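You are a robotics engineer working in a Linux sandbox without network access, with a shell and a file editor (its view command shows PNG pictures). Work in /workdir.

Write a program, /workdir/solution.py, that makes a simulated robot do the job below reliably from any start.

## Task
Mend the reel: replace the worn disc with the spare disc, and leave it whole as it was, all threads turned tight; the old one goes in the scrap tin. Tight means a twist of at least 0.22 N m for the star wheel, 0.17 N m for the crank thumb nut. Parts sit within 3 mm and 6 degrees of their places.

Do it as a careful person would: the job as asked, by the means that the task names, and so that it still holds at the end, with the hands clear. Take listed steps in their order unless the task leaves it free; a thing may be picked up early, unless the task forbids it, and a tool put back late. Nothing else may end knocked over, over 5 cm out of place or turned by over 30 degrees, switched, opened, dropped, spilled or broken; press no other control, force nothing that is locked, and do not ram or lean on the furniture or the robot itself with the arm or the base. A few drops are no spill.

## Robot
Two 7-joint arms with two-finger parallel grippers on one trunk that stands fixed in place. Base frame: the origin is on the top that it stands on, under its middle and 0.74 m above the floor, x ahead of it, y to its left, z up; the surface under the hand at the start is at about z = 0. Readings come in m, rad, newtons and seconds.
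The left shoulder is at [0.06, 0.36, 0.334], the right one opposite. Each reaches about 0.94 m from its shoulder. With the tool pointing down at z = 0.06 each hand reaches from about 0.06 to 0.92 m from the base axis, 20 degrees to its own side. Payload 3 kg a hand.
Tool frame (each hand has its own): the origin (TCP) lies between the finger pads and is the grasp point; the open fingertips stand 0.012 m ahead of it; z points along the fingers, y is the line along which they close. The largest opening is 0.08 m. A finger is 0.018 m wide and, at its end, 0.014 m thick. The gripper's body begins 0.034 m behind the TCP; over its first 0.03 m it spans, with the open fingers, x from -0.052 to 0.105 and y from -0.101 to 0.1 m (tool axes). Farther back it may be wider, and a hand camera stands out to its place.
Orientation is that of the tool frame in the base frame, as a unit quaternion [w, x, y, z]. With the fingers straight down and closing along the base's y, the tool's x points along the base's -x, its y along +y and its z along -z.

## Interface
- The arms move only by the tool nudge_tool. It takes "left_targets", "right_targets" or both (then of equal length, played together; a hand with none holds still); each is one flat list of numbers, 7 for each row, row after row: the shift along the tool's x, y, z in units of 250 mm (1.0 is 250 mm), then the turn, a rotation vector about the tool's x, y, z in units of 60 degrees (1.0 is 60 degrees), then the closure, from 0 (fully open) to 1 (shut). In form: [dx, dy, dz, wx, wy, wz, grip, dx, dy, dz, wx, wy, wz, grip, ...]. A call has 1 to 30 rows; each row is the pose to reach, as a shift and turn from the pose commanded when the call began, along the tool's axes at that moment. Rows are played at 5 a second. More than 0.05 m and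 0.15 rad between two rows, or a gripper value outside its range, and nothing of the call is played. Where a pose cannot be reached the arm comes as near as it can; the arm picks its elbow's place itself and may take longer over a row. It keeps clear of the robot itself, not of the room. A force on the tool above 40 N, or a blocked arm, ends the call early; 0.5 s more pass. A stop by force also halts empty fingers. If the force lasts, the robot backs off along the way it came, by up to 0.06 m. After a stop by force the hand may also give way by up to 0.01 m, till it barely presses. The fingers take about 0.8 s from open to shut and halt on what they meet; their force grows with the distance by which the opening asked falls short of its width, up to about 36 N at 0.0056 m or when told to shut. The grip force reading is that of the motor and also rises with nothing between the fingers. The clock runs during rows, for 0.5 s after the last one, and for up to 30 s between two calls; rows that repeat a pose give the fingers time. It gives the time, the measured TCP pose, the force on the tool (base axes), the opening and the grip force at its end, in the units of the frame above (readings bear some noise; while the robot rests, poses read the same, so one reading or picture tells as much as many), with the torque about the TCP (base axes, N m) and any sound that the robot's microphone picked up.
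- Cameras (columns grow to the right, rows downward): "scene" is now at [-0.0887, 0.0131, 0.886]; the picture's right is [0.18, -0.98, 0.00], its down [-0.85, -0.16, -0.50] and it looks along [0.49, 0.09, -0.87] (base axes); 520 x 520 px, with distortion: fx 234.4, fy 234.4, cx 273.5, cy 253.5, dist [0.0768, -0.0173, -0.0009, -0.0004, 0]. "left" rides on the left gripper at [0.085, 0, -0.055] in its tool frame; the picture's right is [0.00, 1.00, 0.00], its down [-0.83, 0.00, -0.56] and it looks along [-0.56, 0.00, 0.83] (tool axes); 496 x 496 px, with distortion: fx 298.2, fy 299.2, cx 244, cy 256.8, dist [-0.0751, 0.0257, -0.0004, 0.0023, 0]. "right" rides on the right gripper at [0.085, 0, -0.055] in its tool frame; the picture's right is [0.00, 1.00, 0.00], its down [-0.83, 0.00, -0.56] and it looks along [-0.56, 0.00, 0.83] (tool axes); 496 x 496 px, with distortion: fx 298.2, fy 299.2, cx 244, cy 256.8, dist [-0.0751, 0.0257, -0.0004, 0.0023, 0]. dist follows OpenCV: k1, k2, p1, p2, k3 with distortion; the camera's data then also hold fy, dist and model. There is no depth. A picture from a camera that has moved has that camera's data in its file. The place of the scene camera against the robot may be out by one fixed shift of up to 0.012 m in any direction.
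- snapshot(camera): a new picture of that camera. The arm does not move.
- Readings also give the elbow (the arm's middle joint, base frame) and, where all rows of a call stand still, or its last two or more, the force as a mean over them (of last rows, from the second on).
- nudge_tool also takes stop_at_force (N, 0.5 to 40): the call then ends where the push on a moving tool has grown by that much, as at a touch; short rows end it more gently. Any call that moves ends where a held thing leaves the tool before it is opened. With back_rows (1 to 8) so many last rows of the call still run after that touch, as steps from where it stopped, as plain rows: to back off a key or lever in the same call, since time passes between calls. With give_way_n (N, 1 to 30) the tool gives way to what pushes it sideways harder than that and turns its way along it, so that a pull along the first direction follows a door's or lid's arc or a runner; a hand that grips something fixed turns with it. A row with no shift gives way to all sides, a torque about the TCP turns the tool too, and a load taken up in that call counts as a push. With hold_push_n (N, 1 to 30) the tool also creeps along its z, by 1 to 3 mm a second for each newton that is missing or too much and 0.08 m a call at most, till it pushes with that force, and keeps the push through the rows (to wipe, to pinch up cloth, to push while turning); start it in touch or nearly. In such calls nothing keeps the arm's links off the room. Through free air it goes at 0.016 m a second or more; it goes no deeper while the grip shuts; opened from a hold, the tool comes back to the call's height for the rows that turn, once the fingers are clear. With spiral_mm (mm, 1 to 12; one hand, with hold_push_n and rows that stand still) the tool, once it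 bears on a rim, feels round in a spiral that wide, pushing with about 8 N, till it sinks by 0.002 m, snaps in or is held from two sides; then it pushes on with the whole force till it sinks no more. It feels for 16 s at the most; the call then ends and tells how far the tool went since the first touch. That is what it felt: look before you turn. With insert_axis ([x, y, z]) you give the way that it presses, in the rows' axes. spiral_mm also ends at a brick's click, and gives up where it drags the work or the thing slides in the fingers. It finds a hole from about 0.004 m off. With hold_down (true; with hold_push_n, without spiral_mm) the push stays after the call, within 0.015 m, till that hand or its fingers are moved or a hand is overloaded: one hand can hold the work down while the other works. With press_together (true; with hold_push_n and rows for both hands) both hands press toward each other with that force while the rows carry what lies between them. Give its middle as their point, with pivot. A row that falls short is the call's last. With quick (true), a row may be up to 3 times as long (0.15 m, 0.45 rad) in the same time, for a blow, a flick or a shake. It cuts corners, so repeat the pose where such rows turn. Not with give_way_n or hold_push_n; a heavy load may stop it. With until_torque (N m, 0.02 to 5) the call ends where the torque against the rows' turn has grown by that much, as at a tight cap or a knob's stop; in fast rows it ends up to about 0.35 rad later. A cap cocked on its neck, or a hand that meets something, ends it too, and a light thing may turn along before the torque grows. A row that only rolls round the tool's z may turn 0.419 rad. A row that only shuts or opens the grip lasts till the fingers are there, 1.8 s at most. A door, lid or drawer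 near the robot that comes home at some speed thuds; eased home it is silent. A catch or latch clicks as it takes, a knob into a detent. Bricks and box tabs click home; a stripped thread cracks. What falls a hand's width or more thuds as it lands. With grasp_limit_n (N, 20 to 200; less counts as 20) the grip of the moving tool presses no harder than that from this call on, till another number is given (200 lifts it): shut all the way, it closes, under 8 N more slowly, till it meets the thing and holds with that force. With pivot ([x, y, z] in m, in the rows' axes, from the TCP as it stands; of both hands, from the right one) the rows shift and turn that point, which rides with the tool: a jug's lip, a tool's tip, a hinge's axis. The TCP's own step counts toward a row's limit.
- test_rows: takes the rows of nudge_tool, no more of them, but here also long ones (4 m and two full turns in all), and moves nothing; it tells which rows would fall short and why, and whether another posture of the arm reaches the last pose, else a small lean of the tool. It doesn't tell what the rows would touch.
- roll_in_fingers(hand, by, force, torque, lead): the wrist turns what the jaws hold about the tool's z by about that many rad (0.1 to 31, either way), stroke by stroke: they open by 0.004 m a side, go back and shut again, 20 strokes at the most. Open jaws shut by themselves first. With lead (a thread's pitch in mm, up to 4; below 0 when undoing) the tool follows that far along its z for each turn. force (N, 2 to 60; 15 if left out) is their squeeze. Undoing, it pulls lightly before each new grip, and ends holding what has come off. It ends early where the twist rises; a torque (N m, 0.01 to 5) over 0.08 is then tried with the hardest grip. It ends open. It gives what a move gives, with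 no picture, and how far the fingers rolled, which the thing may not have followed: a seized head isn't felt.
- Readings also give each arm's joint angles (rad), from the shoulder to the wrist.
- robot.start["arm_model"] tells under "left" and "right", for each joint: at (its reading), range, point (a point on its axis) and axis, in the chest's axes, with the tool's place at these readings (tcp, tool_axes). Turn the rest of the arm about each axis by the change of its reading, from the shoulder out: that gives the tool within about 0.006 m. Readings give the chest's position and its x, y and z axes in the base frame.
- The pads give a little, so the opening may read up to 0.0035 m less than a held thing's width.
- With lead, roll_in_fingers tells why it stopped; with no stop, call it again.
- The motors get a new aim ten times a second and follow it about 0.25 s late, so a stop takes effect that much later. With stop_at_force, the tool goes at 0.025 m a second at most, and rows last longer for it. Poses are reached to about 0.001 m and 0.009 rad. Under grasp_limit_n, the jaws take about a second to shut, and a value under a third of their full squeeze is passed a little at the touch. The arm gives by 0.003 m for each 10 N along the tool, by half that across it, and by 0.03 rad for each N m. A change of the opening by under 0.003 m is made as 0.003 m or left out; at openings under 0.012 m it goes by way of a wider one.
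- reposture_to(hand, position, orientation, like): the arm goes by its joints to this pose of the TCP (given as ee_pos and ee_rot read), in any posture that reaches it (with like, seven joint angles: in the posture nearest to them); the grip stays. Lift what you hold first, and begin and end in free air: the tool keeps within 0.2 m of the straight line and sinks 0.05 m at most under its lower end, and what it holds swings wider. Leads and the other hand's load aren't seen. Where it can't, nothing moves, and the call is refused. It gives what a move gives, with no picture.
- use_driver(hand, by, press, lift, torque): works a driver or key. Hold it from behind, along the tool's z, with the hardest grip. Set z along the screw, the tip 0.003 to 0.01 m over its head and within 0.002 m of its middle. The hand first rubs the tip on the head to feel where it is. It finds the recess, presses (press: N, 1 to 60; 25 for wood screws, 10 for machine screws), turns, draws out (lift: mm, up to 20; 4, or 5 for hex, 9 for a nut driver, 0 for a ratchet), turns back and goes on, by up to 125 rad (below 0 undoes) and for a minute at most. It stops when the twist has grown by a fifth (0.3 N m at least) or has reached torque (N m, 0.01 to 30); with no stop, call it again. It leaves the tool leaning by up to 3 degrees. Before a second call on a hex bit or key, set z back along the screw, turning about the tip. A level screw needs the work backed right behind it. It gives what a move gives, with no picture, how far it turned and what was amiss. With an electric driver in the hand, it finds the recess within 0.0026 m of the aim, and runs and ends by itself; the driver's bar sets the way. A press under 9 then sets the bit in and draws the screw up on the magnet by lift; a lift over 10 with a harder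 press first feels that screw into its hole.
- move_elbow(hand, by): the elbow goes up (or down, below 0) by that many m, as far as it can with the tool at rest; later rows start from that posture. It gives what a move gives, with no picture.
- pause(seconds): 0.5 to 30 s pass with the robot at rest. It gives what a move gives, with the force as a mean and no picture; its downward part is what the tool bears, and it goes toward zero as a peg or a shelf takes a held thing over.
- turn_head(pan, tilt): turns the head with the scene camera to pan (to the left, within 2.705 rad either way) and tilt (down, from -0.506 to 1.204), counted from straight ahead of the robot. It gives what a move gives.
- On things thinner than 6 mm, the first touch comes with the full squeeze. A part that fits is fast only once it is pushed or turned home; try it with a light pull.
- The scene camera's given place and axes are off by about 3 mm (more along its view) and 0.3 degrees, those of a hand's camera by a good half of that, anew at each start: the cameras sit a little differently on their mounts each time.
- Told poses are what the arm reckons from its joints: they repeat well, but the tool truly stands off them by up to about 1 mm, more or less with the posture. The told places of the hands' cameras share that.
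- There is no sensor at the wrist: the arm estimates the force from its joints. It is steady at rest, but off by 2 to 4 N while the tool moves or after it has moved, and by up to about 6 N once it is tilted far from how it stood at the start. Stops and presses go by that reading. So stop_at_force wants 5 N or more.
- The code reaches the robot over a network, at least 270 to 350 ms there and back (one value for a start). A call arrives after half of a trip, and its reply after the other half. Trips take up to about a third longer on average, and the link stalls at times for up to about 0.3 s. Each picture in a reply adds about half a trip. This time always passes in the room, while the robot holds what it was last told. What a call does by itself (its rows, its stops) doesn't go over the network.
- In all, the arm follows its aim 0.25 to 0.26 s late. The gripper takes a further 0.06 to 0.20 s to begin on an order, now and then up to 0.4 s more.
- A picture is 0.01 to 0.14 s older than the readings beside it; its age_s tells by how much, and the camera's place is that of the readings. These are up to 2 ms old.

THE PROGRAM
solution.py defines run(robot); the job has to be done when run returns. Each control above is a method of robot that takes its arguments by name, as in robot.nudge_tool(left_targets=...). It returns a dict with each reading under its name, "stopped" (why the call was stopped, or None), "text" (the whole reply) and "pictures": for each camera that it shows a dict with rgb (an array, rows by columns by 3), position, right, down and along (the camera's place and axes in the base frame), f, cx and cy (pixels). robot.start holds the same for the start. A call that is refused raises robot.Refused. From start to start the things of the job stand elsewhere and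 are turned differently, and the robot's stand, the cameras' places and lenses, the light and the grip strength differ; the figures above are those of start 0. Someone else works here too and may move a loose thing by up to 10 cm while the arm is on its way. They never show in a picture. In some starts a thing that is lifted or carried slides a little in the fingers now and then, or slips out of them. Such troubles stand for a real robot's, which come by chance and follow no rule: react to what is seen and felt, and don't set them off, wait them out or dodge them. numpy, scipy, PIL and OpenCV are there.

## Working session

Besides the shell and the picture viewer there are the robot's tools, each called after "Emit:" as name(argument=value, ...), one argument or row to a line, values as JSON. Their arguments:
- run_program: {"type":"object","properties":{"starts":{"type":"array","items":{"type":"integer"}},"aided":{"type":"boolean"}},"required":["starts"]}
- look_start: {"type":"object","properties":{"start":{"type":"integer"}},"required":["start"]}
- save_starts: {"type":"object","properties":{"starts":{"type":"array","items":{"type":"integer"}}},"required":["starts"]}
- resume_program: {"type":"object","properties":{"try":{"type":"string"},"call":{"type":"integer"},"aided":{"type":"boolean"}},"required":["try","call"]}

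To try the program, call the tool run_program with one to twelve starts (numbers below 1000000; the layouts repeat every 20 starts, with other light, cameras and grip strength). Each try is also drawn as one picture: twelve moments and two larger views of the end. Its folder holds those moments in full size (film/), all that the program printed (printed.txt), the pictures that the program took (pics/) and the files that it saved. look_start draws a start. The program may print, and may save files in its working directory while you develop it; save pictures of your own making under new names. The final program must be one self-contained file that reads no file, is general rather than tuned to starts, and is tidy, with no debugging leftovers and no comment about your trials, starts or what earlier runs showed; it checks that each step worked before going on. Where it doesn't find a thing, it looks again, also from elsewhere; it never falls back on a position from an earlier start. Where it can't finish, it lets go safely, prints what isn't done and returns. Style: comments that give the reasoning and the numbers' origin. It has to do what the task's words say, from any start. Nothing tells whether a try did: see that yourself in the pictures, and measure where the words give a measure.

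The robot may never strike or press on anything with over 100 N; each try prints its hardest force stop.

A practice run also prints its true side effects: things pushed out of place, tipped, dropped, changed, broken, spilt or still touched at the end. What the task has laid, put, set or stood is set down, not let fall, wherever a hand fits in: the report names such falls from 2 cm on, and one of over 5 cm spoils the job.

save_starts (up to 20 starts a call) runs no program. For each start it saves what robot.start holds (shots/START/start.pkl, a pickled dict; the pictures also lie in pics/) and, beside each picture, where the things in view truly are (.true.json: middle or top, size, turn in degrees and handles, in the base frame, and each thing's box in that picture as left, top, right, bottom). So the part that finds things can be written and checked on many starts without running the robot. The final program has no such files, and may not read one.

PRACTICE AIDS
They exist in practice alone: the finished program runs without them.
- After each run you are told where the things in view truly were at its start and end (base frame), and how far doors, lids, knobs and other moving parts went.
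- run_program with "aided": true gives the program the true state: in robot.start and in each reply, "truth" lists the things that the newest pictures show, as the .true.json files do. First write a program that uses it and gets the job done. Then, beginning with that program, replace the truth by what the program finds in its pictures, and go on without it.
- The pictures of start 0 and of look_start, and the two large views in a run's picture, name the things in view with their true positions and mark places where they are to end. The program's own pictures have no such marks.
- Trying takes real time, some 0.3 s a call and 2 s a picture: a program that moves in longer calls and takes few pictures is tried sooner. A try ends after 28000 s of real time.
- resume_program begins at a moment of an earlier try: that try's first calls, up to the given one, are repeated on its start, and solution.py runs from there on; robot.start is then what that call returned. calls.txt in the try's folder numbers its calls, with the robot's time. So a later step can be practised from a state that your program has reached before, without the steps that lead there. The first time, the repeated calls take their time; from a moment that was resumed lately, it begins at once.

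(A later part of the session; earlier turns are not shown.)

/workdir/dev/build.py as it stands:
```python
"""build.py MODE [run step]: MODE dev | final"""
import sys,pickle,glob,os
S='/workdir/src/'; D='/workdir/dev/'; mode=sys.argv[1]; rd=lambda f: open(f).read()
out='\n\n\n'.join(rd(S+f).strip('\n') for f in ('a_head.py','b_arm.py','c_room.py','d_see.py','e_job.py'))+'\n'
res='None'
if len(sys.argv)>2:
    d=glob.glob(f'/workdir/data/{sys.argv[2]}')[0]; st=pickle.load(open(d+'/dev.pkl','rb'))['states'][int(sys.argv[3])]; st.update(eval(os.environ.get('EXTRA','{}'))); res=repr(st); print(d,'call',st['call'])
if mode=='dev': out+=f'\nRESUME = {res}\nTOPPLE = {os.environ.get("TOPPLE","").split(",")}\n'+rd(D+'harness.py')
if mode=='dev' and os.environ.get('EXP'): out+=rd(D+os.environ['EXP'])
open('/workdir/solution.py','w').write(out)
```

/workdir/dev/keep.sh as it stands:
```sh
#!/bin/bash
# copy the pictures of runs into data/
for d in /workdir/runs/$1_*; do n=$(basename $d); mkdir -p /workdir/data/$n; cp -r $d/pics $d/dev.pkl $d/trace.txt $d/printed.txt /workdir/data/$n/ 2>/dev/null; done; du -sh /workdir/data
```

```bash
cd /workdir && dev/keep.sh 047; head -40 runs/047_start113/printed.txt | cut -c1-200; cd dev; TOPPLE=stats python build.py dev
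```

```text
1.2G	/workdir/data
    find sleeve snap 6 score 0.23 moved [-1.5 -1.3] 0.0 err [-1.4 -0.7  0. ] 0.0 tilt 0
    likeliest upturned star wheel snap 7 z 0.48 [[0.52, 0.13], [0.64, 0.14]] [ 0.25 -0.42] err [-2.8  0.1  0. ] -0.7 tilt 180
    likeliest upturned star wheel snap 8 z 0.30 [[0.56], [0.69]] [ 0.27 -0.44] err [-1.1 -0.2  0. ] 0.7 tilt 180
    way up upturned star wheel [0.41, 0.54] snap 9 tilt 180
STAND upturned star wheel [ 0.527 -0.287  0.   ] 42
    find sleeve snap 15 score 0.24 moved [-1.3 -1.7] 0.0 err [-1.2 -1.1  0. ] 0.0 tilt 0
    likeliest upturned star wheel snap 16 z 0.48 [[0.53, 0.13], [0.64, 0.15]] [ 0.22 -0.42] err [-3.   0.2  0. ] 0.6 tilt 0
    likeliest upturned star wheel snap 17 z 0.30 [[0.57], [0.69]] [ 0.23 -0.44] err [-1.5 -0.6  0. ] 0.0 tilt 0
    way up star wheel [0.5, 0.5] snap 18 tilt 0
    find sleeve snap 28 score 0.26 moved [-1.7 -1.7] 0.0 err [-1.6 -1.1  0. ] 0.0 tilt 0
    likeliest upturned cover snap 29 z 0.48 [[0.42, 0.42], [0.35, 0.35], [0.6, 0.6]] [-0.68 -0.63] err [ 1.  -0.5  0. ] -0.0 tilt 180
    likeliest upturned cover snap 30 z 0.30 [[0.4], [0.21], [0.63]] [-0.57 -0.6 ] err [0.5 0.3 0. ] -0.0 tilt 180
    way up upturned cover [0.31, 0.49] snap 31 tilt 180
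STAND upturned cover [ 0.646 -0.278  0.   ] 147
    find sleeve snap 37 score 0.24 moved [-1.7 -1.7] 0.0 err [-1.6 -1.1  0. ] 0.0 tilt 0
    likeliest fallen cover snap 38 z 0.48 [[0.25, 0.25], [0.53, 0.37], [0.27, 0.27]] [-0.47 -0.71] err [ 2.6 -1.5  4. ] -90.0 tilt 90
    likeliest fallen cover snap 39 z 0.30 [[0.18], [0.5], [0.2]] [-0.43 -0.75] err [ 3.9 -0.8  4. ] -90.0 tilt 90
STAND fallen cover [ 0.341 -0.356  0.   ] 183
    find sleeve snap 49 score 0.24 moved [-1.5 -1.3] 0.0 err [-1.4 -0.7  0. ] 0.0 tilt 0
    likeliest cover snap 50 z 0.48 [[0.59, 0.59], [0.27, 0.26], [0.54, 0.54]] [-0.37 -0.68] err [-3.2 -1.   0. ] -0.0 tilt 0
    likeliest cover snap 51 z 0.30 [[0.64], [0.21], [0.37]] [-0.3  -0.68] err [-1.8 -0.5  0. ] -0.0 tilt 0
    way up cover [0.63, 0.44] snap 52 tilt 0
    find sleeve snap 61 score 0.24 moved [-1.5 -2. ] 0.0 err [-1.4 -1.3  0. ] 0.0 tilt 0
    likeliest thumb nut snap 63 z 0.30 [[0.79, 0.2], [0.37, 0.36], [0.62, 0.2]] [-0.73 -0.44] err [-1.6  0.6  0. ] -0.0 tilt 180
    likeliest thumb nut snap 64 z 0.20 [[0.75], [0.25], [0.38]] [-0.5  -0.44] err [-1.1  0.4  0. ] -0.0 tilt 180
    way up upturned thumb nut [0.54, 0.58] snap 65 tilt 180
STAND upturned thumb nut [ 0.663 -0.222  0.   ] 311
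    find sleeve snap 70 score 0.24 moved [-1.5 -1.5] 0.0 err [-1.4 -0.9  0. ] 0.0 tilt 0
    likeliest fallen thumb nut snap 72 z 0.30 [[0.42, 0.24], [0.64, 0.27], [0.37, 0.23]] [-0.82 -0.2 ] err [-0.  -0.8  5. ] 94.4 tilt 87
    likeliest fallen thumb nut snap 73 z 0.20 [[0.43], [0.65], [0.29]] [-0.86 -0.23] err [ 0.5 -0.4  5. ] 95.3 tilt 87
STAND fallen thumb nut [ 0.403 -0.361  0.   ] 349
    find sleeve snap 82 score 0.23 moved [-1.7 -1.7] 0.0 err [-1.6 -1.1  0. ] 0.0 tilt 0
    likeliest thumb nut snap 84 z 0.30 [[0.66, 0.26], [0.54, 0.27], [0.55, 0.23]] [-0.57 -0.33] err [-1.2 -0.3  0. ] 0.0 tilt 0
    likeliest thumb nut snap 85 z 0.20 [[0.61], [0.39], [0.52]] [-0.6  -0.37] err [-0.8 -0.1  0. ] 0.0 tilt 0
    way up thumb nut [0.72, 0.44] snap 86 tilt 0
  SLIP 428 [ 0.342 -0.338  0.094] nudge_tool
TROUBLE a part slipped out of the fingers 428
    find sleeve snap 91 score 0.25 moved [-1.5 -1.5] 0.0 err [-1.4 -0.9  0. ] 0.0 tilt 0
    likeliest upturned pressure plate snap 93 z 0.48 [[0.51, 0.51], [0.77, 0.77]] [ 0.51 -0.51] err [-2.9 -1.   0. ] -0.0 tilt 180
    likeliest upturned pressure plate snap 94 z 0.30 [[0.49], [0.72]] [ 0.13 -0.43] err [-0.8 -0.7  0. ] -0.0 tilt 180
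```

Emit:
run_program(
  starts=[140,141,143,146,148,150,152,156],
  aided=true,
)

```text
start 140: the program ran to its end; ended at 2694 s after 1204 calls; force stops 0; side effects: none; picture: runs/048_start140/film.png
truly, at the start (base frame, m): spare disc middle [0.291, -0.066, 0.005], turned 71.0 degrees; drag cover middle [0.352, 0.1, 0.115], turned -90.0 degrees; reel crank middle [0.352, 0.087, 0.18], turned -90.0 degrees; star wheel middle [0.352, 0.098, 0.154], turned -90.0 degrees; crank thumb nut middle [0.352, 0.1, 0.177], turned -90.0 degrees; troll scrap top [0.417, -0.176, 0.004], turned -106.0 degrees; leaflet middle [0.576, 0.19, 0.133], turned -92.0 degrees
truly, at the end (base frame, m): 
-19.4] 2.9 err [-4.3 92.2  2. ] -87.5 tilt 94
    find fallen crank snap 49 score 0.19 moved [-0.6 -8.8] 4.8 err [ -6.6 102.7   2. ] -85.6 tilt 94
    find fallen crank snap 50 score 0.27 moved [ 11.1 -18.6] 1.3 err [ 5.1 92.9  2. ] -89.0 tilt 94
    find fallen crank snap 50 score 0.19 moved [ 8.6 -8.6] 3.2 err [  2.7 102.9   2. ] -87.1 tilt 94
OK  crank c298 s61 [ 35.  17. 203.] ([183.0, -19.0, 11.0], 94) ['stand', ' to be drawn into the open', 'stand', ' crank is not where it was', 'stand']
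OK  crank c418 s67 [202. 177. 113.] ([224.0, 181.0, 19.0], 0) []
    way up star wheel [0.56, 0.6] snap 74 tilt 0
OK  star wheel c506 s77 [ -20. -112.   60.] ([-16.0, -108.0, 6.0], 0) []
    way up star wheel [0.54, 0.59] snap 81 tilt 0
OK  star wheel c540 s84 [-20. -92. 143.] ([-28.0, -106.0, 6.0], 0) []
OK  sleeve c589 s104 [ 50.  24. 202.] ([149.0, 41.0, 8.0], 90) ['stand']
OK  sleeve c679 s115 [103.  58. 156.] ([102.0, 55.0, 8.0], 180) [' to be drawn into the open']
    way up cover [0.58, 0.42] snap 137 tilt 0
OK  cover c756 s140 [ 46.  34. 207.] ([317.0, 125.0, 27.0], 90) ['stand', ' to be drawn into the open', 'stand']
    way up cover [0.58, 0.42] snap 145 tilt 0
OK  cover c872 s148 [  14. -169.   94.] ([11.0, -170.0, 18.0], 0) []
    way up upturned pressure plate [0.29, 0.71] snap 155 tilt 180
    find upturned pressure plate snap 157 score 0.00 moved [-5.6 -5.6] 0.0 true False
    find upturned pressure plate snap 161 score 0.00 moved [-5.6 -5.6] 0.0 true False
    way up upturned pressure plate [0.24, 0.72] snap 168 tilt None
    way up pressure plate [0.72, 0.4] snap 180 tilt 0
OK  pressure plate c926 s183 [220.  63.  75.] ([180.0, 75.0, 8.0], 180) ['stand', ' plate is not where it was', 'stand', ' plate is not where it was', 'stand', ' to be drawn into the open', 'stand']
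    way up pressure plate [0.59, 0.38] snap 188 tilt 0
OK  pressure plate c1080 s191 [ 122. -150.  103.] ([122.0, -154.0, 8.0], 0) []
OK  worn disc c1137 s200 [ 208. -140.   61.] ([192.0, -148.0, 5.0], 0) []
OK  worn disc c1167 s207 [ 10. -38. 206.] ([12.0, -219.0, 5.0], 180) []
The reel is mended, and the worn disc is in the tin.
END [] calls 1204 t 2693.5 cpu 844 elbow y -0.5028 shaft [351.82 100.05] low {'leaflet': 0.74, 'thumb nut': 0.33, 'crank': 0.4, 'scrap tin': 0.45, 'spare disc': 0.44, 'fallen crank': 0.45, 'star wheel': 0.37, 'sleeve': 0.33, 'fallen sleeve': 0.36, 'cover': 0.61, 'fallen cover': 0.36, 'pressure plate': 0.41, 'upturned pressure plate': 0.59, 'worn disc': 0.57}

start 141: the program ran to its end; ended at 628 s after 304 calls; force stops 0; side effects: none; picture: runs/048_start141/film.png
truly, at the start (base frame, m): spare disc middle [0.777, -0.142, 0.005], turned -66.0 degrees; drag cover middle [0.55, 0.002, 0.115], turned 0.0 degrees; spacer sleeve middle [0.55, 0.002, 0.141], turned 0.0 degrees; reel crank middle [0.563, 0.002, 0.18], turned 0.0 degrees; star wheel middle [0.552, 0.002, 0.154], turned 0.0 degrees; crank thumb nut middle [0.55, 0.002, 0.177], turned 0.0 degrees; troll scrap top [0.703, 0.055, 0.004], turned -143.0 degrees; leaflet middle [0.547, 0.297, 0.133], turned -3.0 degrees
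truly, at the end (base frame, m): spare disc middle [0.777, -0.142, 0.005], turned -66.0 degrees; drag cover middle [0.55, 0.002, 0.115], turned 0.0 degrees; spacer sleeve middle [0.55, 0.002, 0.141], turned 0.0 degrees; reel crank middle [0.565, 0.002, 0.179], turned 0.0 degrees; star wheel middle [0.552, 0.002, 0.154], turned 0.0 degrees; crank thumb nut middle [0.585, -0.002, 0.18], turned -31.0 degrees; troll scrap top [0.703, 0.055, 0.004], turned -143.0 degrees; leaflet middle [0.547, 0.297, 0.133], turned -3.0 degrees
shaft [549.86   2.3    0.  ] crank -0.2 {'spare disc': 'err [-0.3  0.5  0. ] -0.0 tilt 0'}
OK  thumb nut c146 s14 [  0.  -0. 213.] ([0.0, -0.0, 182.0], 0) ['shaft']
BAD thumb nut c175 s40 [ -9.  -2. 213.] ([35.0, -5.0, 180.0], 122) [' nut is nowhere to be seen', ' nut is nowhere to be seen']
 self.mend()
    ~~~~~~~~~^^
  File "solution.py", line 1847, in mend
    for k in range(2 if part is CRANK else 1): ok = ok and job.trial(part, lambda: (job.offer(job.headings(part)), park()))
                                                           ~~~~~~~~~^^^^^^^^^^^^^^^^^^^^^^^^^^^^^^^^^^^^^^^^^^^^^^^^^^^^^^^
  File "solution.py", line 1838, in trial
    if now and c[2] > 0.07: raise KeyError('on the reel')
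                            ^^^^^^^^^^^^^^^^^^^^^^^^^^^^^
KeyError: 'on the reel'

END [] calls 304 t 627.7 cpu 103 elbow y -0.3827 shaft [549.98   2.36] low {'leaflet': 0.66, 'thumb nut': 0.35, 'crank': 0.43, 'scrap tin': 0.45, 'spare disc': 0.57}

start 143: the program ran to its end; ended at 609 s after 291 calls; force stops 0; side effects: none; picture: runs/048_start143/film.png
truly, at the start (base frame, m): spare disc middle [0.207, -0.069, 0.005], turned 92.0 degrees; drag cover middle [0.352, 0.1, 0.115], turned -90.0 degrees; reel crank middle [0.352, 0.087, 0.18], turned -90.0 degrees; star wheel middle [0.352, 0.098, 0.154], turned -90.0 degrees; crank thumb nut middle [0.352, 0.1, 0.177], turned -90.0 degrees; troll scrap top [0.406, -0.123, 0.004], turned -111.0 degrees; leaflet middle [0.619, -0.011, 0.133], turned -99.0 degrees; scrap tin middle [0.406, -0.123, 0.014], turned -111.0 degrees
truly, at the end (base frame, m): spare disc middle [0.207, -0.069, 0.005], turned 92.0 degrees; drag cover middle [0.352, 0.1, 0.115], turned -90.0 degrees; reel crank middle [0.352, 0.087, 0.18], turned -90.0 degrees; star wheel middle [0.352, 0.098, 0.154], turned -90.0 degrees; crank thumb nut middle [0.281, 0.22, 0.012], turned 92.0 degrees; troll scrap top [0.406, -0.123, 0.004], turned -111.0 degrees; scrap tin middle [0.406, -0.123, 0.014], turned -111.0 degrees; leaflet middle [0.619, -0.011, 0.133], turned -99.0 degrees
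shaft [351.96 100.97   0.  ] crank -90.1 {'spare disc': 'err [0.7 0.9 0. ] 0.0 tilt 0'}
    way up upturned thumb nut [0.63, 0.57] snap 14 tilt 180
    way up upturned thumb nut [0.59, 0.54] snap 27 tilt 180
BAD thumb nut c144 s36 [-86. -79. 149.] ([88.0, -196.0, 8.0], 180) ['stand', 'stand', 'stand', 'stand', 'm for the fallen thumb nut']
Stopped, as there is no room for the fallen thumb nut. Not in place: worn disc, spare disc, pressure plate, cover, sleeve, star wheel, crank, thumb nut.
END [] calls 291 t 608.6 cpu 128 elbow y -0.5039 shaft [351.93  99.93] low {'leaflet': 0.68, 'thumb nut': 0.32, 'crank': 0.5, 'scrap tin': 0.49, 'spare disc': 0.56, 'upturned thumb nut': 0.41, 'fallen thumb nut': 0.53}

start 146: the program ran to its end; ended at 2168 s after 1052 calls; force stops 0; side effects: none; picture: runs/048_start146/film.png
truly, at the start (base frame, m): spare disc middle [0.607, -0.114, 0.005], turned 160.0 degrees; drag cover middle [0.55, 0.002, 0.115], turned 0.0 degrees; spacer sleeve middle [0.55, 0.002, 0.141], turned 0.0 degrees; reel crank middle [0.563, 0.002, 0.18], turned 0.0 degrees; star wheel middle [0.552, 0.002, 0.154], turned 0.0 degrees; crank thumb nut middle [0.55, 0.002, 0.177], turned 0.0 degrees; troll scrap top [0.718, -0.011, 0.004], turned -12.0 degrees; leaflet middle [0.539, 0.29, 0.133], turned 4.0 degrees
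truly, at the end (base frame, m): spare disc middle [0.607, -0.114, 0.005], turned 160.0 degrees; pressure plate middle [0.52, -0.359, 0.008], turned -6.0 degrees; drag cover middle [0.599, -0.32, 0.018], turned -25.0 degrees; spacer sleeve middle [0.42, -0.136, 0.008], turned -31.0 degrees; reel crank middle [0.472, -0.195, 0.019], turned 20.0 degrees; star wheel middle [0.519, -0.261, 0.006], turned -115.0 degrees; crank thumb nut middle [0.439, -0.08, 0.008], turned -134.0 degrees; worn disc middle [0.4, -0.279, 0.005], turned 28.0 degrees; troll scrap top [0.718, -0.011, 0.004], turned -12.0 degrees
 129 score 0.16 moved [  2.4 -12.4] 0.0 err [ 22.4 -16.8   0. ] -0.0 tilt 0
    find sleeve snap 129 score 0.15 moved [-6.1  4.6] 0.0 err [13.9  0.2  0. ] -0.0 tilt 0
    find sleeve snap 130 score 0.13 moved [  6.3 -12. ] 0.0 err [ 26.3 -16.4   0. ] -0.0 tilt 0
    find sleeve snap 130 score 0.16 moved [-6.3  4.4] 0.0 err [13.7 -0.   0. ] -0.0 tilt 0
    way up upturned pressure plate [0.27, 0.68] snap 133 tilt 180
  REFUSED reposture_to it found no way there; nothing moved
  REFUSED reposture_to it found no way there; nothing moved
  REFUSED reposture_to it found no way there; nothing moved
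  REFUSED reposture_to it found no way there; nothing moved
  REFUSED reposture_to it found no way there; nothing moved
  REFUSED reposture_to it found no way there; nothing moved
  REFUSED reposture_to it found no way there; nothing moved
  REFUSED reposture_to it found no way there; nothing moved
  REFUSED reposture_to it found no way there; nothing moved
  REFUSED nudge_tool row 2 steps farther than a row can; nothing moved
  REFUSED reposture_to it found no way there; nothing moved
  REFUSED reposture_to it found no way there; nothing moved
  REFUSED reposture_to it found no way there; nothing moved
  REFUSED reposture_to it found no way there; nothing moved
  REFUSED reposture_to it found no way there; nothing moved
  REFUSED reposture_to it found no way there; nothing moved
  REFUSED reposture_to it found no way there; nothing moved
  REFUSED reposture_to it found no way there; nothing moved
  REFUSED reposture_to it found no way there; nothing moved
  REFUSED nudge_tool row 2 steps farther than a row can; nothing moved
    way up upturned pressure plate [0.26, 0.68] snap 147 tilt 180
    way up pressure plate [0.62, 0.39] snap 156 tilt 0
OK  pressure plate c773 s159 [ -6. -17. 205.] ([-111.0, -168.0, 8.0], 180) ['stand', 'n a row can; nothing moved', 'stand', 'n a row can; nothing moved', 'stand', ' to be drawn into the open', 'stand']
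OK  worn disc c958 s169 [-251. -108.   61.] ([-257.0, -97.0, 5.0], 0) []
BAD worn disc c991 s177 [-76.   1. 166.] ([-94.0, 0.0, 11.0], 17) []
The reel is mended, and the worn disc is in the tin.
END [] calls 1032 t 2168.4 cpu 565 elbow y -0.4798 shaft [550.07   1.61] low {'leaflet': 0.65, 'thumb nut': 0.33, 'crank': 0.43, 'scrap tin': 0.49, 'spare disc': 0.56, 'fallen crank': 0.65, 'star wheel': 0.33, 'sleeve': 0.33, 'fallen sleeve': 0.34, 'cover': 0.57, 'pressure plate': 0.57, 'upturned pressure plate': 0.54, 'worn disc': 0.42}

start 148: the program ran to its end; ended at 2243 s after 1032 calls; force stops 0; side effects: troll worn was dropped, not set down; picture: runs/048_start148/film.png
truly, at the start (base frame, m): spare disc middle [0.304, -0.159, 0.005], turned 125.0 degrees; drag cover middle [0.302, 0.15, 0.115], turned -90.0 degrees; reel crank middle [0.302, 0.137, 0.18], turned -90.0 degrees; star wheel middle [0.302, 0.148, 0.154], turned -90.0 degrees; crank thumb nut middle [0.302, 0.15, 0.177], turned -90.0 degrees; troll scrap top [0.31, -0.026, 0.004], turned 117.0 degrees; leaflet middle [0.559, 0.063, 0.133], turned -88.0 degrees
truly, at the end (base frame, m): spare disc middle [0.293, -0.182, 0.005], turned 112.0 degrees; pressure plate middle [0.34, -0.28, 0.008], turned -54.0 degrees; drag cover middle [0.38, -0.361, 0.018], turned -13.0 degrees; spacer sleeve middle [0.561, -0.341, 0.008], turned -145.0 degrees; reel crank middle [0.486, -0.27, 0.019], turned -60.0 degrees; star wheel middle [0.581, -0.258, 0.006], turned 78.0 degrees; crank thumb nut middle [0.412, 0.01, 0.008], turned 139.0 degrees; worn disc middle [0.488, -0.255, 0.013], turned -60.0 degrees; troll scrap top [0.296, -0.034, 0.004], turned 110.0 degrees;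 leaflet middle [0.559, 0.063, 0.133], turned -88.0 degrees
.  86. 126.] ([128.0, 82.0, 8.0], 0) [' to be drawn into the open', ' to be drawn into the open', ' to be drawn into the open']
    find spare disc snap 28 score 0.18 moved [-17.6 -17.6] 0.0 err [-7.3  4.9  0. ] 0.0 tilt 0
    find spare disc snap 28 score 0.07 moved [7.  4.7] 0.0 err [17.3 27.2  0. ] 0.0 tilt 0
    find spare disc snap 29 score 0.14 moved [ -7.2 -14.5] 0.0 err [3.1 8.  0. ] 0.0 tilt 0
    find spare disc snap 29 score 0.05 moved [0.1 8.6] 0.0 err [10.4 31.1  0. ] 0.0 tilt 0
OK  crank c268 s45 [243.  67.  58.] ([277.0, 49.0, 11.0], 94) ['stand', ' to be drawn into the open', 'stand']
OK  crank c358 s51 [317.  90.  58.] ([327.0, 80.0, 19.0], 0) []
OK  crank c385 s57 [231.  95.  59.] ([236.0, 80.0, 19.0], 0) []
    way up star wheel [0.54, 0.53] snap 65 tilt 0
OK  star wheel c474 s68 [304. 148. 138.] ([332.0, 119.0, 6.0], 0) []
    way up star wheel [0.5, 0.48] snap 73 tilt 0
    way up star wheel [0.54, 0.52] snap 78 tilt 0
OK  star wheel c509 s81 [120.  61. 115.] ([123.0, 68.0, 6.0], 0) [' to be drawn into the open']
OK  sleeve c591 s90 [436. 112.  60.] ([424.0, 110.0, 8.0], 0) []
OK  sleeve c623 s97 [347. 105. 125.] ([345.0, 106.0, 8.0], 0) []
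    way up cover [0.57, 0.28] snap 104 tilt 0
OK  cover c673 s107 [417.  81.  63.] ([403.0, 65.0, 18.0], 0) []
    way up cover [0.56, 0.27] snap 112 tilt 0
  SLIP 743 [ 0.412 -0.219  0.064] nudge_tool
    way up cover [0.56, 0.26] snap 120 tilt 0
OK  cover c708 s123 [231.  96. 165.] ([228.0, 89.0, 18.0], 0) ['slipped out of the fingers']
    way up upturned pressure plate [0.24, 0.71] snap 130 tilt 180
  SLIP 829 [ 0.401 -0.142  0.056] nudge_tool
    way up upturned pressure plate [0.29, 0.72] snap 138 tilt None
    way up pressure plate [0.68, 0.39] snap 146 tilt 0
OK  pressure plate c796 s149 [252. 115. 207.] ([292.0, 98.0, 8.0], 180) ['stand', 'slipped out of the fingers', 'stand']
    way up pressure plate [0.67, 0.38] snap 154 tilt 0
OK  pressure plate c902 s157 [353. -75.  61.] ([370.0, -73.0, 8.0], 0) []
BAD worn disc c956 s183 [401. 221. 243.] ([408.0, 181.0, 13.0], 180) ['disc is nowhere to be seen', 'disc is nowhere to be seen']
The reel is mended, and the worn disc is in the tin.
END [] calls 1032 t 2241.9 cpu 707 elbow y -0.43 shaft [301.1  150.03] low {'leaflet': 0.73, 'thumb nut': 0.32, 'crank': 0.37, 'scrap tin': 0.47, 'spare disc': 0.6, 'fallen crank': 0.66, 'star wheel': 0.34, 'sleeve': 0.34, 'cover': 0.32, 'pressure plate': 0.45, 'upturned pressure plate': 0.6, 'worn disc': 0.49}

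start 150: the program ran to its end; ended at 1891 s after 816 calls; force stops 1, the hardest at 40 N; side effects: none; picture: runs/048_start150/film.png
truly, at the start (base frame, m): spare disc middle [0.258, -0.078, 0.005], turned 153.0 degrees; drag cover middle [0.352, 0.1, 0.115], turned -90.0 degrees; reel crank middle [0.352, 0.087, 0.18], turned -90.0 degrees; star wheel middle [0.352, 0.098, 0.154], turned -90.0 degrees; crank thumb nut middle [0.352, 0.1, 0.177], turned -90.0 degrees; troll scrap top [0.387, -0.055, 0.004], turned 122.0 degrees; leaflet middle [0.62, 0.169, 0.133], turned -94.0 degrees
truly, at the end (base frame, m): spare disc middle [0.243, -0.154, 0.005], turned 163.0 degrees; pressure plate middle [0.38, 0.065, 0.098], turned -121.0 degrees; drag cover middle [0.149, -0.266, 0.027], turned -122.0 degrees; reel crank middle [0.389, -0.068, 0.023], turned -96.0 degrees; star wheel middle [0.242, 0.161, 0.006], turned 18.0 degrees; crank thumb nut middle [0.296, 0.077, 0.008], turned 64.0 degrees; worn disc middle [0.352, 0.1, 0.101], turned -87.0 degrees; troll scrap top [0.389, -0.06, 0.004], turned 123.0 degrees
3, 0.37] snap 18 tilt 180
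    way up thumb nut [0.55, 0.38] snap 22 tilt 180
    way up thumb nut [0.55, 0.39] snap 26 tilt 180
BAD thumb nut c144 s26 [-57. -52. 202.] ([27.0, -57.0, 8.0], 180) [' to be drawn into the open', ' to be drawn into the open', ' to be drawn into the open']
OK  crank c265 s43 [107.  96. 156.] ([139.0, 136.0, 11.0], 94) ['stand']
    find crank snap 52 score 0.19 moved [0.6 7.9] -0.6 err [2.5 5.1 1. ] -1.2 tilt 17
    find crank snap 57 score 0.18 moved [-0.8  1.6] -1.5 err [ 1.7 -0.7  1. ] -0.8 tilt 16
BAD crank c343 s57 [176.  36.  58.] ([191.0, 31.0, 39.0], 21) [' to be drawn into the open', ' crank is not where it was', ' to be drawn into the open']
    way up star wheel [0.55, 0.54] snap 63 tilt 0
OK  star wheel c478 s66 [ -52. -112.   58.] ([-48.0, -110.0, 6.0], 0) []
    way up upturned star wheel [0.43, 0.56] snap 70 tilt None
    way up star wheel [0.52, 0.51] snap 81 tilt 0
OK  star wheel c512 s84 [-22. -56. 204.] None ['stand']
OK  sleeve c617 s93 [205. 175. 112.] ([206.0, 176.0, 8.0], 0) []
OK  sleeve c649 s100 [206. 177. 113.] ([205.0, 176.0, 8.0], 0) []
    find spare disc snap 103 score 0.04 moved [15.8 11.2] 0.0 err [31.6 87.3  0. ] 0.0 tilt 0
    find spare disc snap 103 score 0.01 moved [-6. -4.] 0.0 err [ 9.8 72.1  0. ] 0.0 tilt 0
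    find spare disc snap 104 score 0.04 moved [14.5 10.5] 0.0 err [30.3 86.5  0. ] 0.0 tilt 0
    find spare disc snap 104 score 0.02 moved [-0.4  8.6] 0.0 err [15.4 84.7  0. ] 0.0 tilt 0
BAD cover c699 s110 [ 42.  36. 207.] ([366.0, -205.0, 27.0], 90) ['stand', 'ot get at the fallen cover']
BAD pressure plate c740 s135 [ 34.  29. 206.] ([35.0, 28.0, 98.0], 0) ['late is nowhere to be seen', 'late is nowhere to be seen']
Traceback (most recent call last):
  File "solution.py", line 1867, in run
    try: job.carry_out()
         ~~~~~~~~~~~~~^^
  File "solution.py", line 1704, in carry_out
    self.mend()
    ~~~~~~~~~^^
  File "solution.py", line 1846, in mend
    ok = job.trial(part, lambda: (job.remove(part), park()))
  File "solution.py", line 1838, in trial
    if now and c[2] > 0.07: raise KeyError('on the reel')
                            ^^^^^^^^^^^^^^^^^^^^^^^^^^^^^
KeyError: 'on the reel'

END [] calls 816 t 1889.8 cpu 743 elbow y -0.511 shaft [351.95 100.15] low {'leaflet': 0.74, 'thumb nut': 0.33, 'crank': 0.43, 'scrap tin': 0.46, 'spare disc': 0.58, 'fallen crank': 0.31, 'star wheel': 0.38, 'upturned star wheel': 0.37, 'sleeve': 0.31, 'cover': 0.57, 'pressure plate': 0.64}

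start 152: the program ran to its end; ended at 2228 s after 1055 calls; force stops 0; side effects: none; picture: runs/048_start152/film.png
truly, at the start (base frame, m): spare disc middle [0.414, 0.0, 0.005], turned -119.0 degrees; drag cover middle [0.352, 0.2, 0.115], turned -90.0 degrees; reel crank middle [0.352, 0.187, 0.18], turned -90.0 degrees; star wheel middle [0.352, 0.198, 0.154], turned -90.0 degrees; crank thumb nut middle [0.352, 0.2, 0.177], turned -90.0 degrees; troll scrap top [0.247, -0.135, 0.004], turned -29.0 degrees; leaflet middle [0.622, 0.323, 0.133], turned -97.0 degrees
truly, at the end (base frame, m): spare disc middle [0.414, -0.001, 0.005], turned -119.0 degrees; pressure plate middle [0.5, -0.159, 0.008], turned -11.0 degrees; drag cover middle [0.56, -0.1, 0.018], turned 17.0 degrees; spacer sleeve middle [0.461, 0.061, 0.008], turned -63.0 degrees; reel crank middle [0.606, -0.01, 0.019], turned -60.0 degrees; star wheel middle [0.26, 0.062, 0.006], turned 90.0 degrees; crank thumb nut middle [0.18, 0.18, 0.008], turned -20.0 degrees; worn disc middle [0.44, -0.22, 0.005], turned -27.0 degrees; troll scrap top [0.247, -0.135, 0.004], turned -29.0 degrees; scrap tin middle [0.247, -0.135, 0.014], turned -29.0 degrees
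en', ' to be drawn into the open']
OK  crank c271 s33 [120.  88. 110.] ([136.0, 84.0, 19.0], 0) []
OK  crank c298 s45 [ 32.  19. 204.] ([151.0, -35.0, 11.0], 94) ['stand']
OK  crank c356 s51 [109. -28. 147.] ([130.0, -29.0, 19.0], 0) []
    way up star wheel [0.5, 0.52] snap 59 tilt 0
    way up star wheel [0.5, 0.53] snap 64 tilt 0
OK  star wheel c445 s67 [ 52. -96. 141.] ([36.0, -92.0, 6.0], 0) [' to be drawn into the open']
    way up upturned star wheel [0.42, 0.53] snap 72 tilt 180
    way up star wheel [0.38, 0.37] snap 80 tilt 0
OK  star wheel c510 s83 [  0. -19. 204.] ([103.0, -88.0, 6.0], 180) ['stand']
    find star wheel snap 86 score 0.04 moved [ 5.2 -9.2] -2.9 err [ 5.6 -8.6  0. ] -3.5 tilt 0
    find star wheel snap 86 score 0.04 moved [ 9.3 -6.8] -12.9 err [ 9.7 -6.2  0. ] -13.5 tilt 0
  SLIP 633 [ 0.538 -0.033  0.055] nudge_tool
    find star wheel snap 94 score 0.05 moved [ 6.4 -6. ] -4.1 err [ 7.9 -6.4  0. ] -4.6 tilt 0
    find star wheel snap 94 score 0.05 moved [ 6.4 -6. ] -4.1 err [ 8.  -6.5  0. ] -4.6 tilt 0
OK  sleeve c600 s101 [239. 191.  61.] ([233.0, 186.0, 8.0], 0) ['slipped out of the fingers']
    find star wheel snap 102 score 0.05 moved [ 6.8 -5.4] -4.3 err [ 8.3 -5.9  0. ] -4.8 tilt 0
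    find star wheel snap 102 score 0.05 moved [ 6.8 -5.2] -4.4 err [ 8.4 -5.7  0. ] -4.9 tilt 0
BAD sleeve c669 s118 [ 92.  59. 156.] ([90.0, 83.0, 8.0], 90) ['stand', ' to be drawn into the open', 'stand', ' to be drawn into the open', 'stand', ' to be drawn into the open', 'stand']
    way up cover [0.57, 0.31] snap 124 tilt 0
OK  cover c790 s127 [288.  69.  63.] ([289.0, 66.0, 18.0], 0) []
    way up cover [0.55, 0.29] snap 132 tilt 0
OK  cover c826 s139 [111.  -7. 157.] ([104.0, -7.0, 18.0], 0) []
    way up pressure plate [0.54, 0.35] snap 146 tilt 0
OK  pressure plate c900 s149 [268.  -0.  61.] ([269.0, 1.0, 8.0], 0) []
    way up pressure plate [0.54, 0.38] snap 154 tilt 0
OK  pressure plate c936 s157 [222. -11.  61.] ([234.0, -9.0, 8.0], 0) []
OK  worn disc c988 s166 [148.  -8. 117.] ([165.0, -6.0, 5.0], 0) []
OK  worn disc c1018 s173 [166.  -4.  87.] ([168.0, 20.0, 5.0], 0) []
The reel is mended, and the worn disc is in the tin.
END [] calls 1055 t 2228.3 cpu 583 elbow y -0.4361 shaft [351.83 199.98] low {'leaflet': 0.7, 'thumb nut': 0.33, 'crank': 0.38, 'scrap tin': 0.5, 'spare disc': 0.38, 'fallen crank': 0.64, 'star wheel': 0.42, 'upturned star wheel': 0.42, 'sleeve': 0.53, 'cover': 0.42, 'pressure plate': 0.39, 'worn disc': 0.56}

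start 156: the program ran to its end; ended at 2000 s after 929 calls; force stops 1, the hardest at 40 N; side effects: none; picture: runs/048_start156/film.png
truly, at the start (base frame, m): spare disc middle [0.276, 0.002, 0.005], turned -100.0 degrees; drag cover middle [0.302, 0.15, 0.115], turned -90.0 degrees; reel crank middle [0.302, 0.137, 0.18], turned -90.0 degrees; star wheel middle [0.302, 0.148, 0.154], turned -90.0 degrees; crank thumb nut middle [0.302, 0.15, 0.177], turned -90.0 degrees; troll scrap top [0.409, -0.123, 0.004], turned -114.0 degrees; leaflet middle [0.521, 0.271, 0.133], turned -87.0 degrees; scrap tin middle [0.409, -0.123, 0.014], turned -114.0 degrees
truly, at the end (base frame, m): 
shaft [302.15 148.69   0.  ] crank -90.0 {'spare disc': 'err [-0.1 -1.3  0. ] -0.0 tilt 0'}
    way up upturned thumb nut [0.48, 0.45] snap 14 tilt 180
    way up upturned thumb nut [0.44, 0.68] snap 31 tilt 0
    way up thumb nut [0.71, 0.62] snap 38 tilt 180
BAD thumb nut c144 s41 [125. 118. 179.] ([149.0, 218.0, 8.0], 180) ['stand', 'stand', 'stand']
OK  crank c322 s49 [231. 257. 114.] ([234.0, 242.0, 19.0], 0) []
    find crank snap 53 score 0.14 moved [-2.  -2.6] 2.5 err [-4.5 -3.4  0. ] 1.5 tilt 17
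    find crank snap 55 score 0.14 moved [-2.2  1.2] -2.5 err [-3.7 -0.5  0. ] -1.6 tilt 17
    find crank snap 56 score 0.29 moved [-0.7 -0.2] 0.1 err [-2.3 -2.   0. ] 1.0 tilt 17
BAD crank c349 s59 [210. 220. 110.] ([216.0, 208.0, 34.0], 17) [' crank is not where it was', ' crank is not where it was', ' to be drawn into the open']
    way up star wheel [0.5, 0.49] snap 65 tilt 0
OK  star wheel c465 s68 [244. 269.  64.] ([232.0, 264.0, 6.0], 0) []
    way up star wheel [0.51, 0.5] snap 72 tilt 0
OK  star wheel c497 s75 [227. 268. 168.] ([220.0, 267.0, 6.0], 0) []
    find star wheel snap 78 score 0.27 moved [ 2.4 -2.5] -4.0 err [ 2.  -2.7  0. ] -3.8 tilt 0
    find star wheel snap 88 score 0.22 moved [ 1.1 -2.5] -3.1 err [ 0.7 -2.7  0. ] -2.9 tilt 0
OK  sleeve c546 s93 [ 84.  79. 156.] ([137.0, 88.0, 8.0], 90) ['stand']
OK  sleeve c628 s99 [358. 111.  63.] ([371.0, 116.0, 8.0], 180) []
    way up cover [0.58, 0.34] snap 105 tilt 0
OK  cover c675 s112 [123. -89. 135.] ([100.0, -90.0, 18.0], 0) []
    way up upturned cover [0.32, 0.48] snap 116 tilt 180
BAD cover c728 s116 [ 36. -16. 207.] ([145.0, -208.0, 18.0], 180) ['stand', ' get at the upturned cover']
    way up upturned pressure plate [0.3, 0.79] snap 121 tilt 180
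    way up pressure plate [0.61, 0.4] snap 128 tilt None
BAD pressure plate c758 s131 [ 47. -31. 206.] ([137.0, -142.0, 8.0], 180) ['stand']
OK  worn disc c846 s139 [510. -25.  61.] ([501.0, -28.0, 5.0], 0) []
OK  worn disc c874 s149 [  61. -107.  168.] ([62.0, -120.0, 5.0], 0) []
The reel is mended, and the worn disc is in the tin.
END [] calls 929 t 1999.5 cpu 497 elbow y -0.4661 shaft [302.22 149.86] low {'leaflet': 0.67, 'thumb nut': 0.32, 'crank': 0.29, 'scrap tin': 0.43, 'spare disc': 0.49, 'upturned thumb nut': 0.31, 'fallen thumb nut': 0.43, 'star wheel': 0.22, 'sleeve': 0.41, 'fallen sleeve': 0.41, 'cover': 0.38, 'pressure plate': 0.4, 'upturned pressure plate': 0.5, 'worn disc': 0.46}
```

```bash
cd /workdir; dev/keep.sh 048; cp dev/final_046.py solution.py; cat runs/048_*/printed.txt | grep -c "^OK"; cat runs/048_*/printed.txt | grep -c "^BAD"; grep -H "^BAD\|^OK.*\(drawn\|not where\|moved\)" runs/048_*/printed.txt | sed 's/runs.048_start//; s/.printed.txt//' | cut -c1-250
```

```text
1.5G	/workdir/data
65
16
140:OK  thumb nut c144 s21 [-71. -66. 162.] ([-75.0, -67.0, 8.0], 0) [' to be drawn into the open']
140:BAD thumb nut c209 s27 [-12. -55. 212.] ([-163.0, -270.0, 8.0], 180) ['annot get at the thumb nut']
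140:OK  crank c250 s37 [177. 157. 218.] ([189.0, 162.0, 19.0], 0) [' to be drawn into the open']
140:OK  crank c298 s61 [ 35.  17. 203.] ([183.0, -19.0, 11.0], 94) ['stand', ' to be drawn into the open', 'stand', ' crank is not where it was', 'stand']
140:OK  sleeve c679 s115 [103.  58. 156.] ([102.0, 55.0, 8.0], 180) [' to be drawn into the open']
140:OK  cover c756 s140 [ 46.  34. 207.] ([317.0, 125.0, 27.0], 90) ['stand', ' to be drawn into the open', 'stand']
140:OK  pressure plate c926 s183 [220.  63.  75.] ([180.0, 75.0, 8.0], 180) ['stand', ' plate is not where it was', 'stand', ' plate is not where it was', 'stand', ' to be drawn into the open', 'stand']
141:BAD thumb nut c175 s40 [ -9.  -2. 213.] ([35.0, -5.0, 180.0], 122) [' nut is nowhere to be seen', ' nut is nowhere to be seen']
143:BAD thumb nut c144 s36 [-86. -79. 149.] ([88.0, -196.0, 8.0], 180) ['stand', 'stand', 'stand', 'stand', 'm for the fallen thumb nut']
146:OK  pressure plate c773 s159 [ -6. -17. 205.] ([-111.0, -168.0, 8.0], 180) ['stand', 'n a row can; nothing moved', 'stand', 'n a row can; nothing moved', 'stand', ' to be drawn into the open', 'stand']
146:BAD worn disc c991 s177 [-76.   1. 166.] ([-94.0, 0.0, 11.0], 17) []
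148:BAD thumb nut c144 s26 [135.  86. 126.] ([128.0, 82.0, 8.0], 0) [' to be drawn into the open', ' to be drawn into the open', ' to be drawn into the open']
148:OK  crank c268 s45 [243.  67.  58.] ([277.0, 49.0, 11.0], 94) ['stand', ' to be drawn into the open', 'stand']
148:OK  star wheel c509 s81 [120.  61. 115.] ([123.0, 68.0, 6.0], 0) [' to be drawn into the open']
148:BAD worn disc c956 s183 [401. 221. 243.] ([408.0, 181.0, 13.0], 180) ['disc is nowhere to be seen', 'disc is nowhere to be seen']
150:BAD thumb nut c144 s26 [-57. -52. 202.] ([27.0, -57.0, 8.0], 180) [' to be drawn into the open', ' to be drawn into the open', ' to be drawn into the open']
150:BAD crank c343 s57 [176.  36.  58.] ([191.0, 31.0, 39.0], 21) [' to be drawn into the open', ' crank is not where it was', ' to be drawn into the open']
150:BAD cover c699 s110 [ 42.  36. 207.] ([366.0, -205.0, 27.0], 90) ['stand', 'ot get at the fallen cover']
150:BAD pressure plate c740 s135 [ 34.  29. 206.] ([35.0, 28.0, 98.0], 0) ['late is nowhere to be seen', 'late is nowhere to be seen']
152:BAD thumb nut c146 s26 [  31. -109.  179.] ([17.0, -180.0, 8.0], 180) [' to be drawn into the open', ' to be drawn into the open', ' to be drawn into the open']
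152:OK  star wheel c445 s67 [ 52. -96. 141.] ([36.0, -92.0, 6.0], 0) [' to be drawn into the open']
152:BAD sleeve c669 s118 [ 92.  59. 156.] ([90.0, 83.0, 8.0], 90) ['stand', ' to be drawn into the open', 'stand', ' to be drawn into the open', 'stand', ' to be drawn into the open', 'stand']
156:BAD thumb nut c144 s41 [125. 118. 179.] ([149.0, 218.0, 8.0], 180) ['stand', 'stand', 'stand']
156:BAD crank c349 s59 [210. 220. 110.] ([216.0, 208.0, 34.0], 17) [' crank is not where it was', ' crank is not where it was', ' to be drawn into the open']
156:BAD cover c728 s116 [ 36. -16. 207.] ([145.0, -208.0, 18.0], 180) ['stand', ' get at the upturned cover']
156:BAD pressure plate c758 s131 [ 47. -31. 206.] ([137.0, -142.0, 8.0], 180) ['stand']
```

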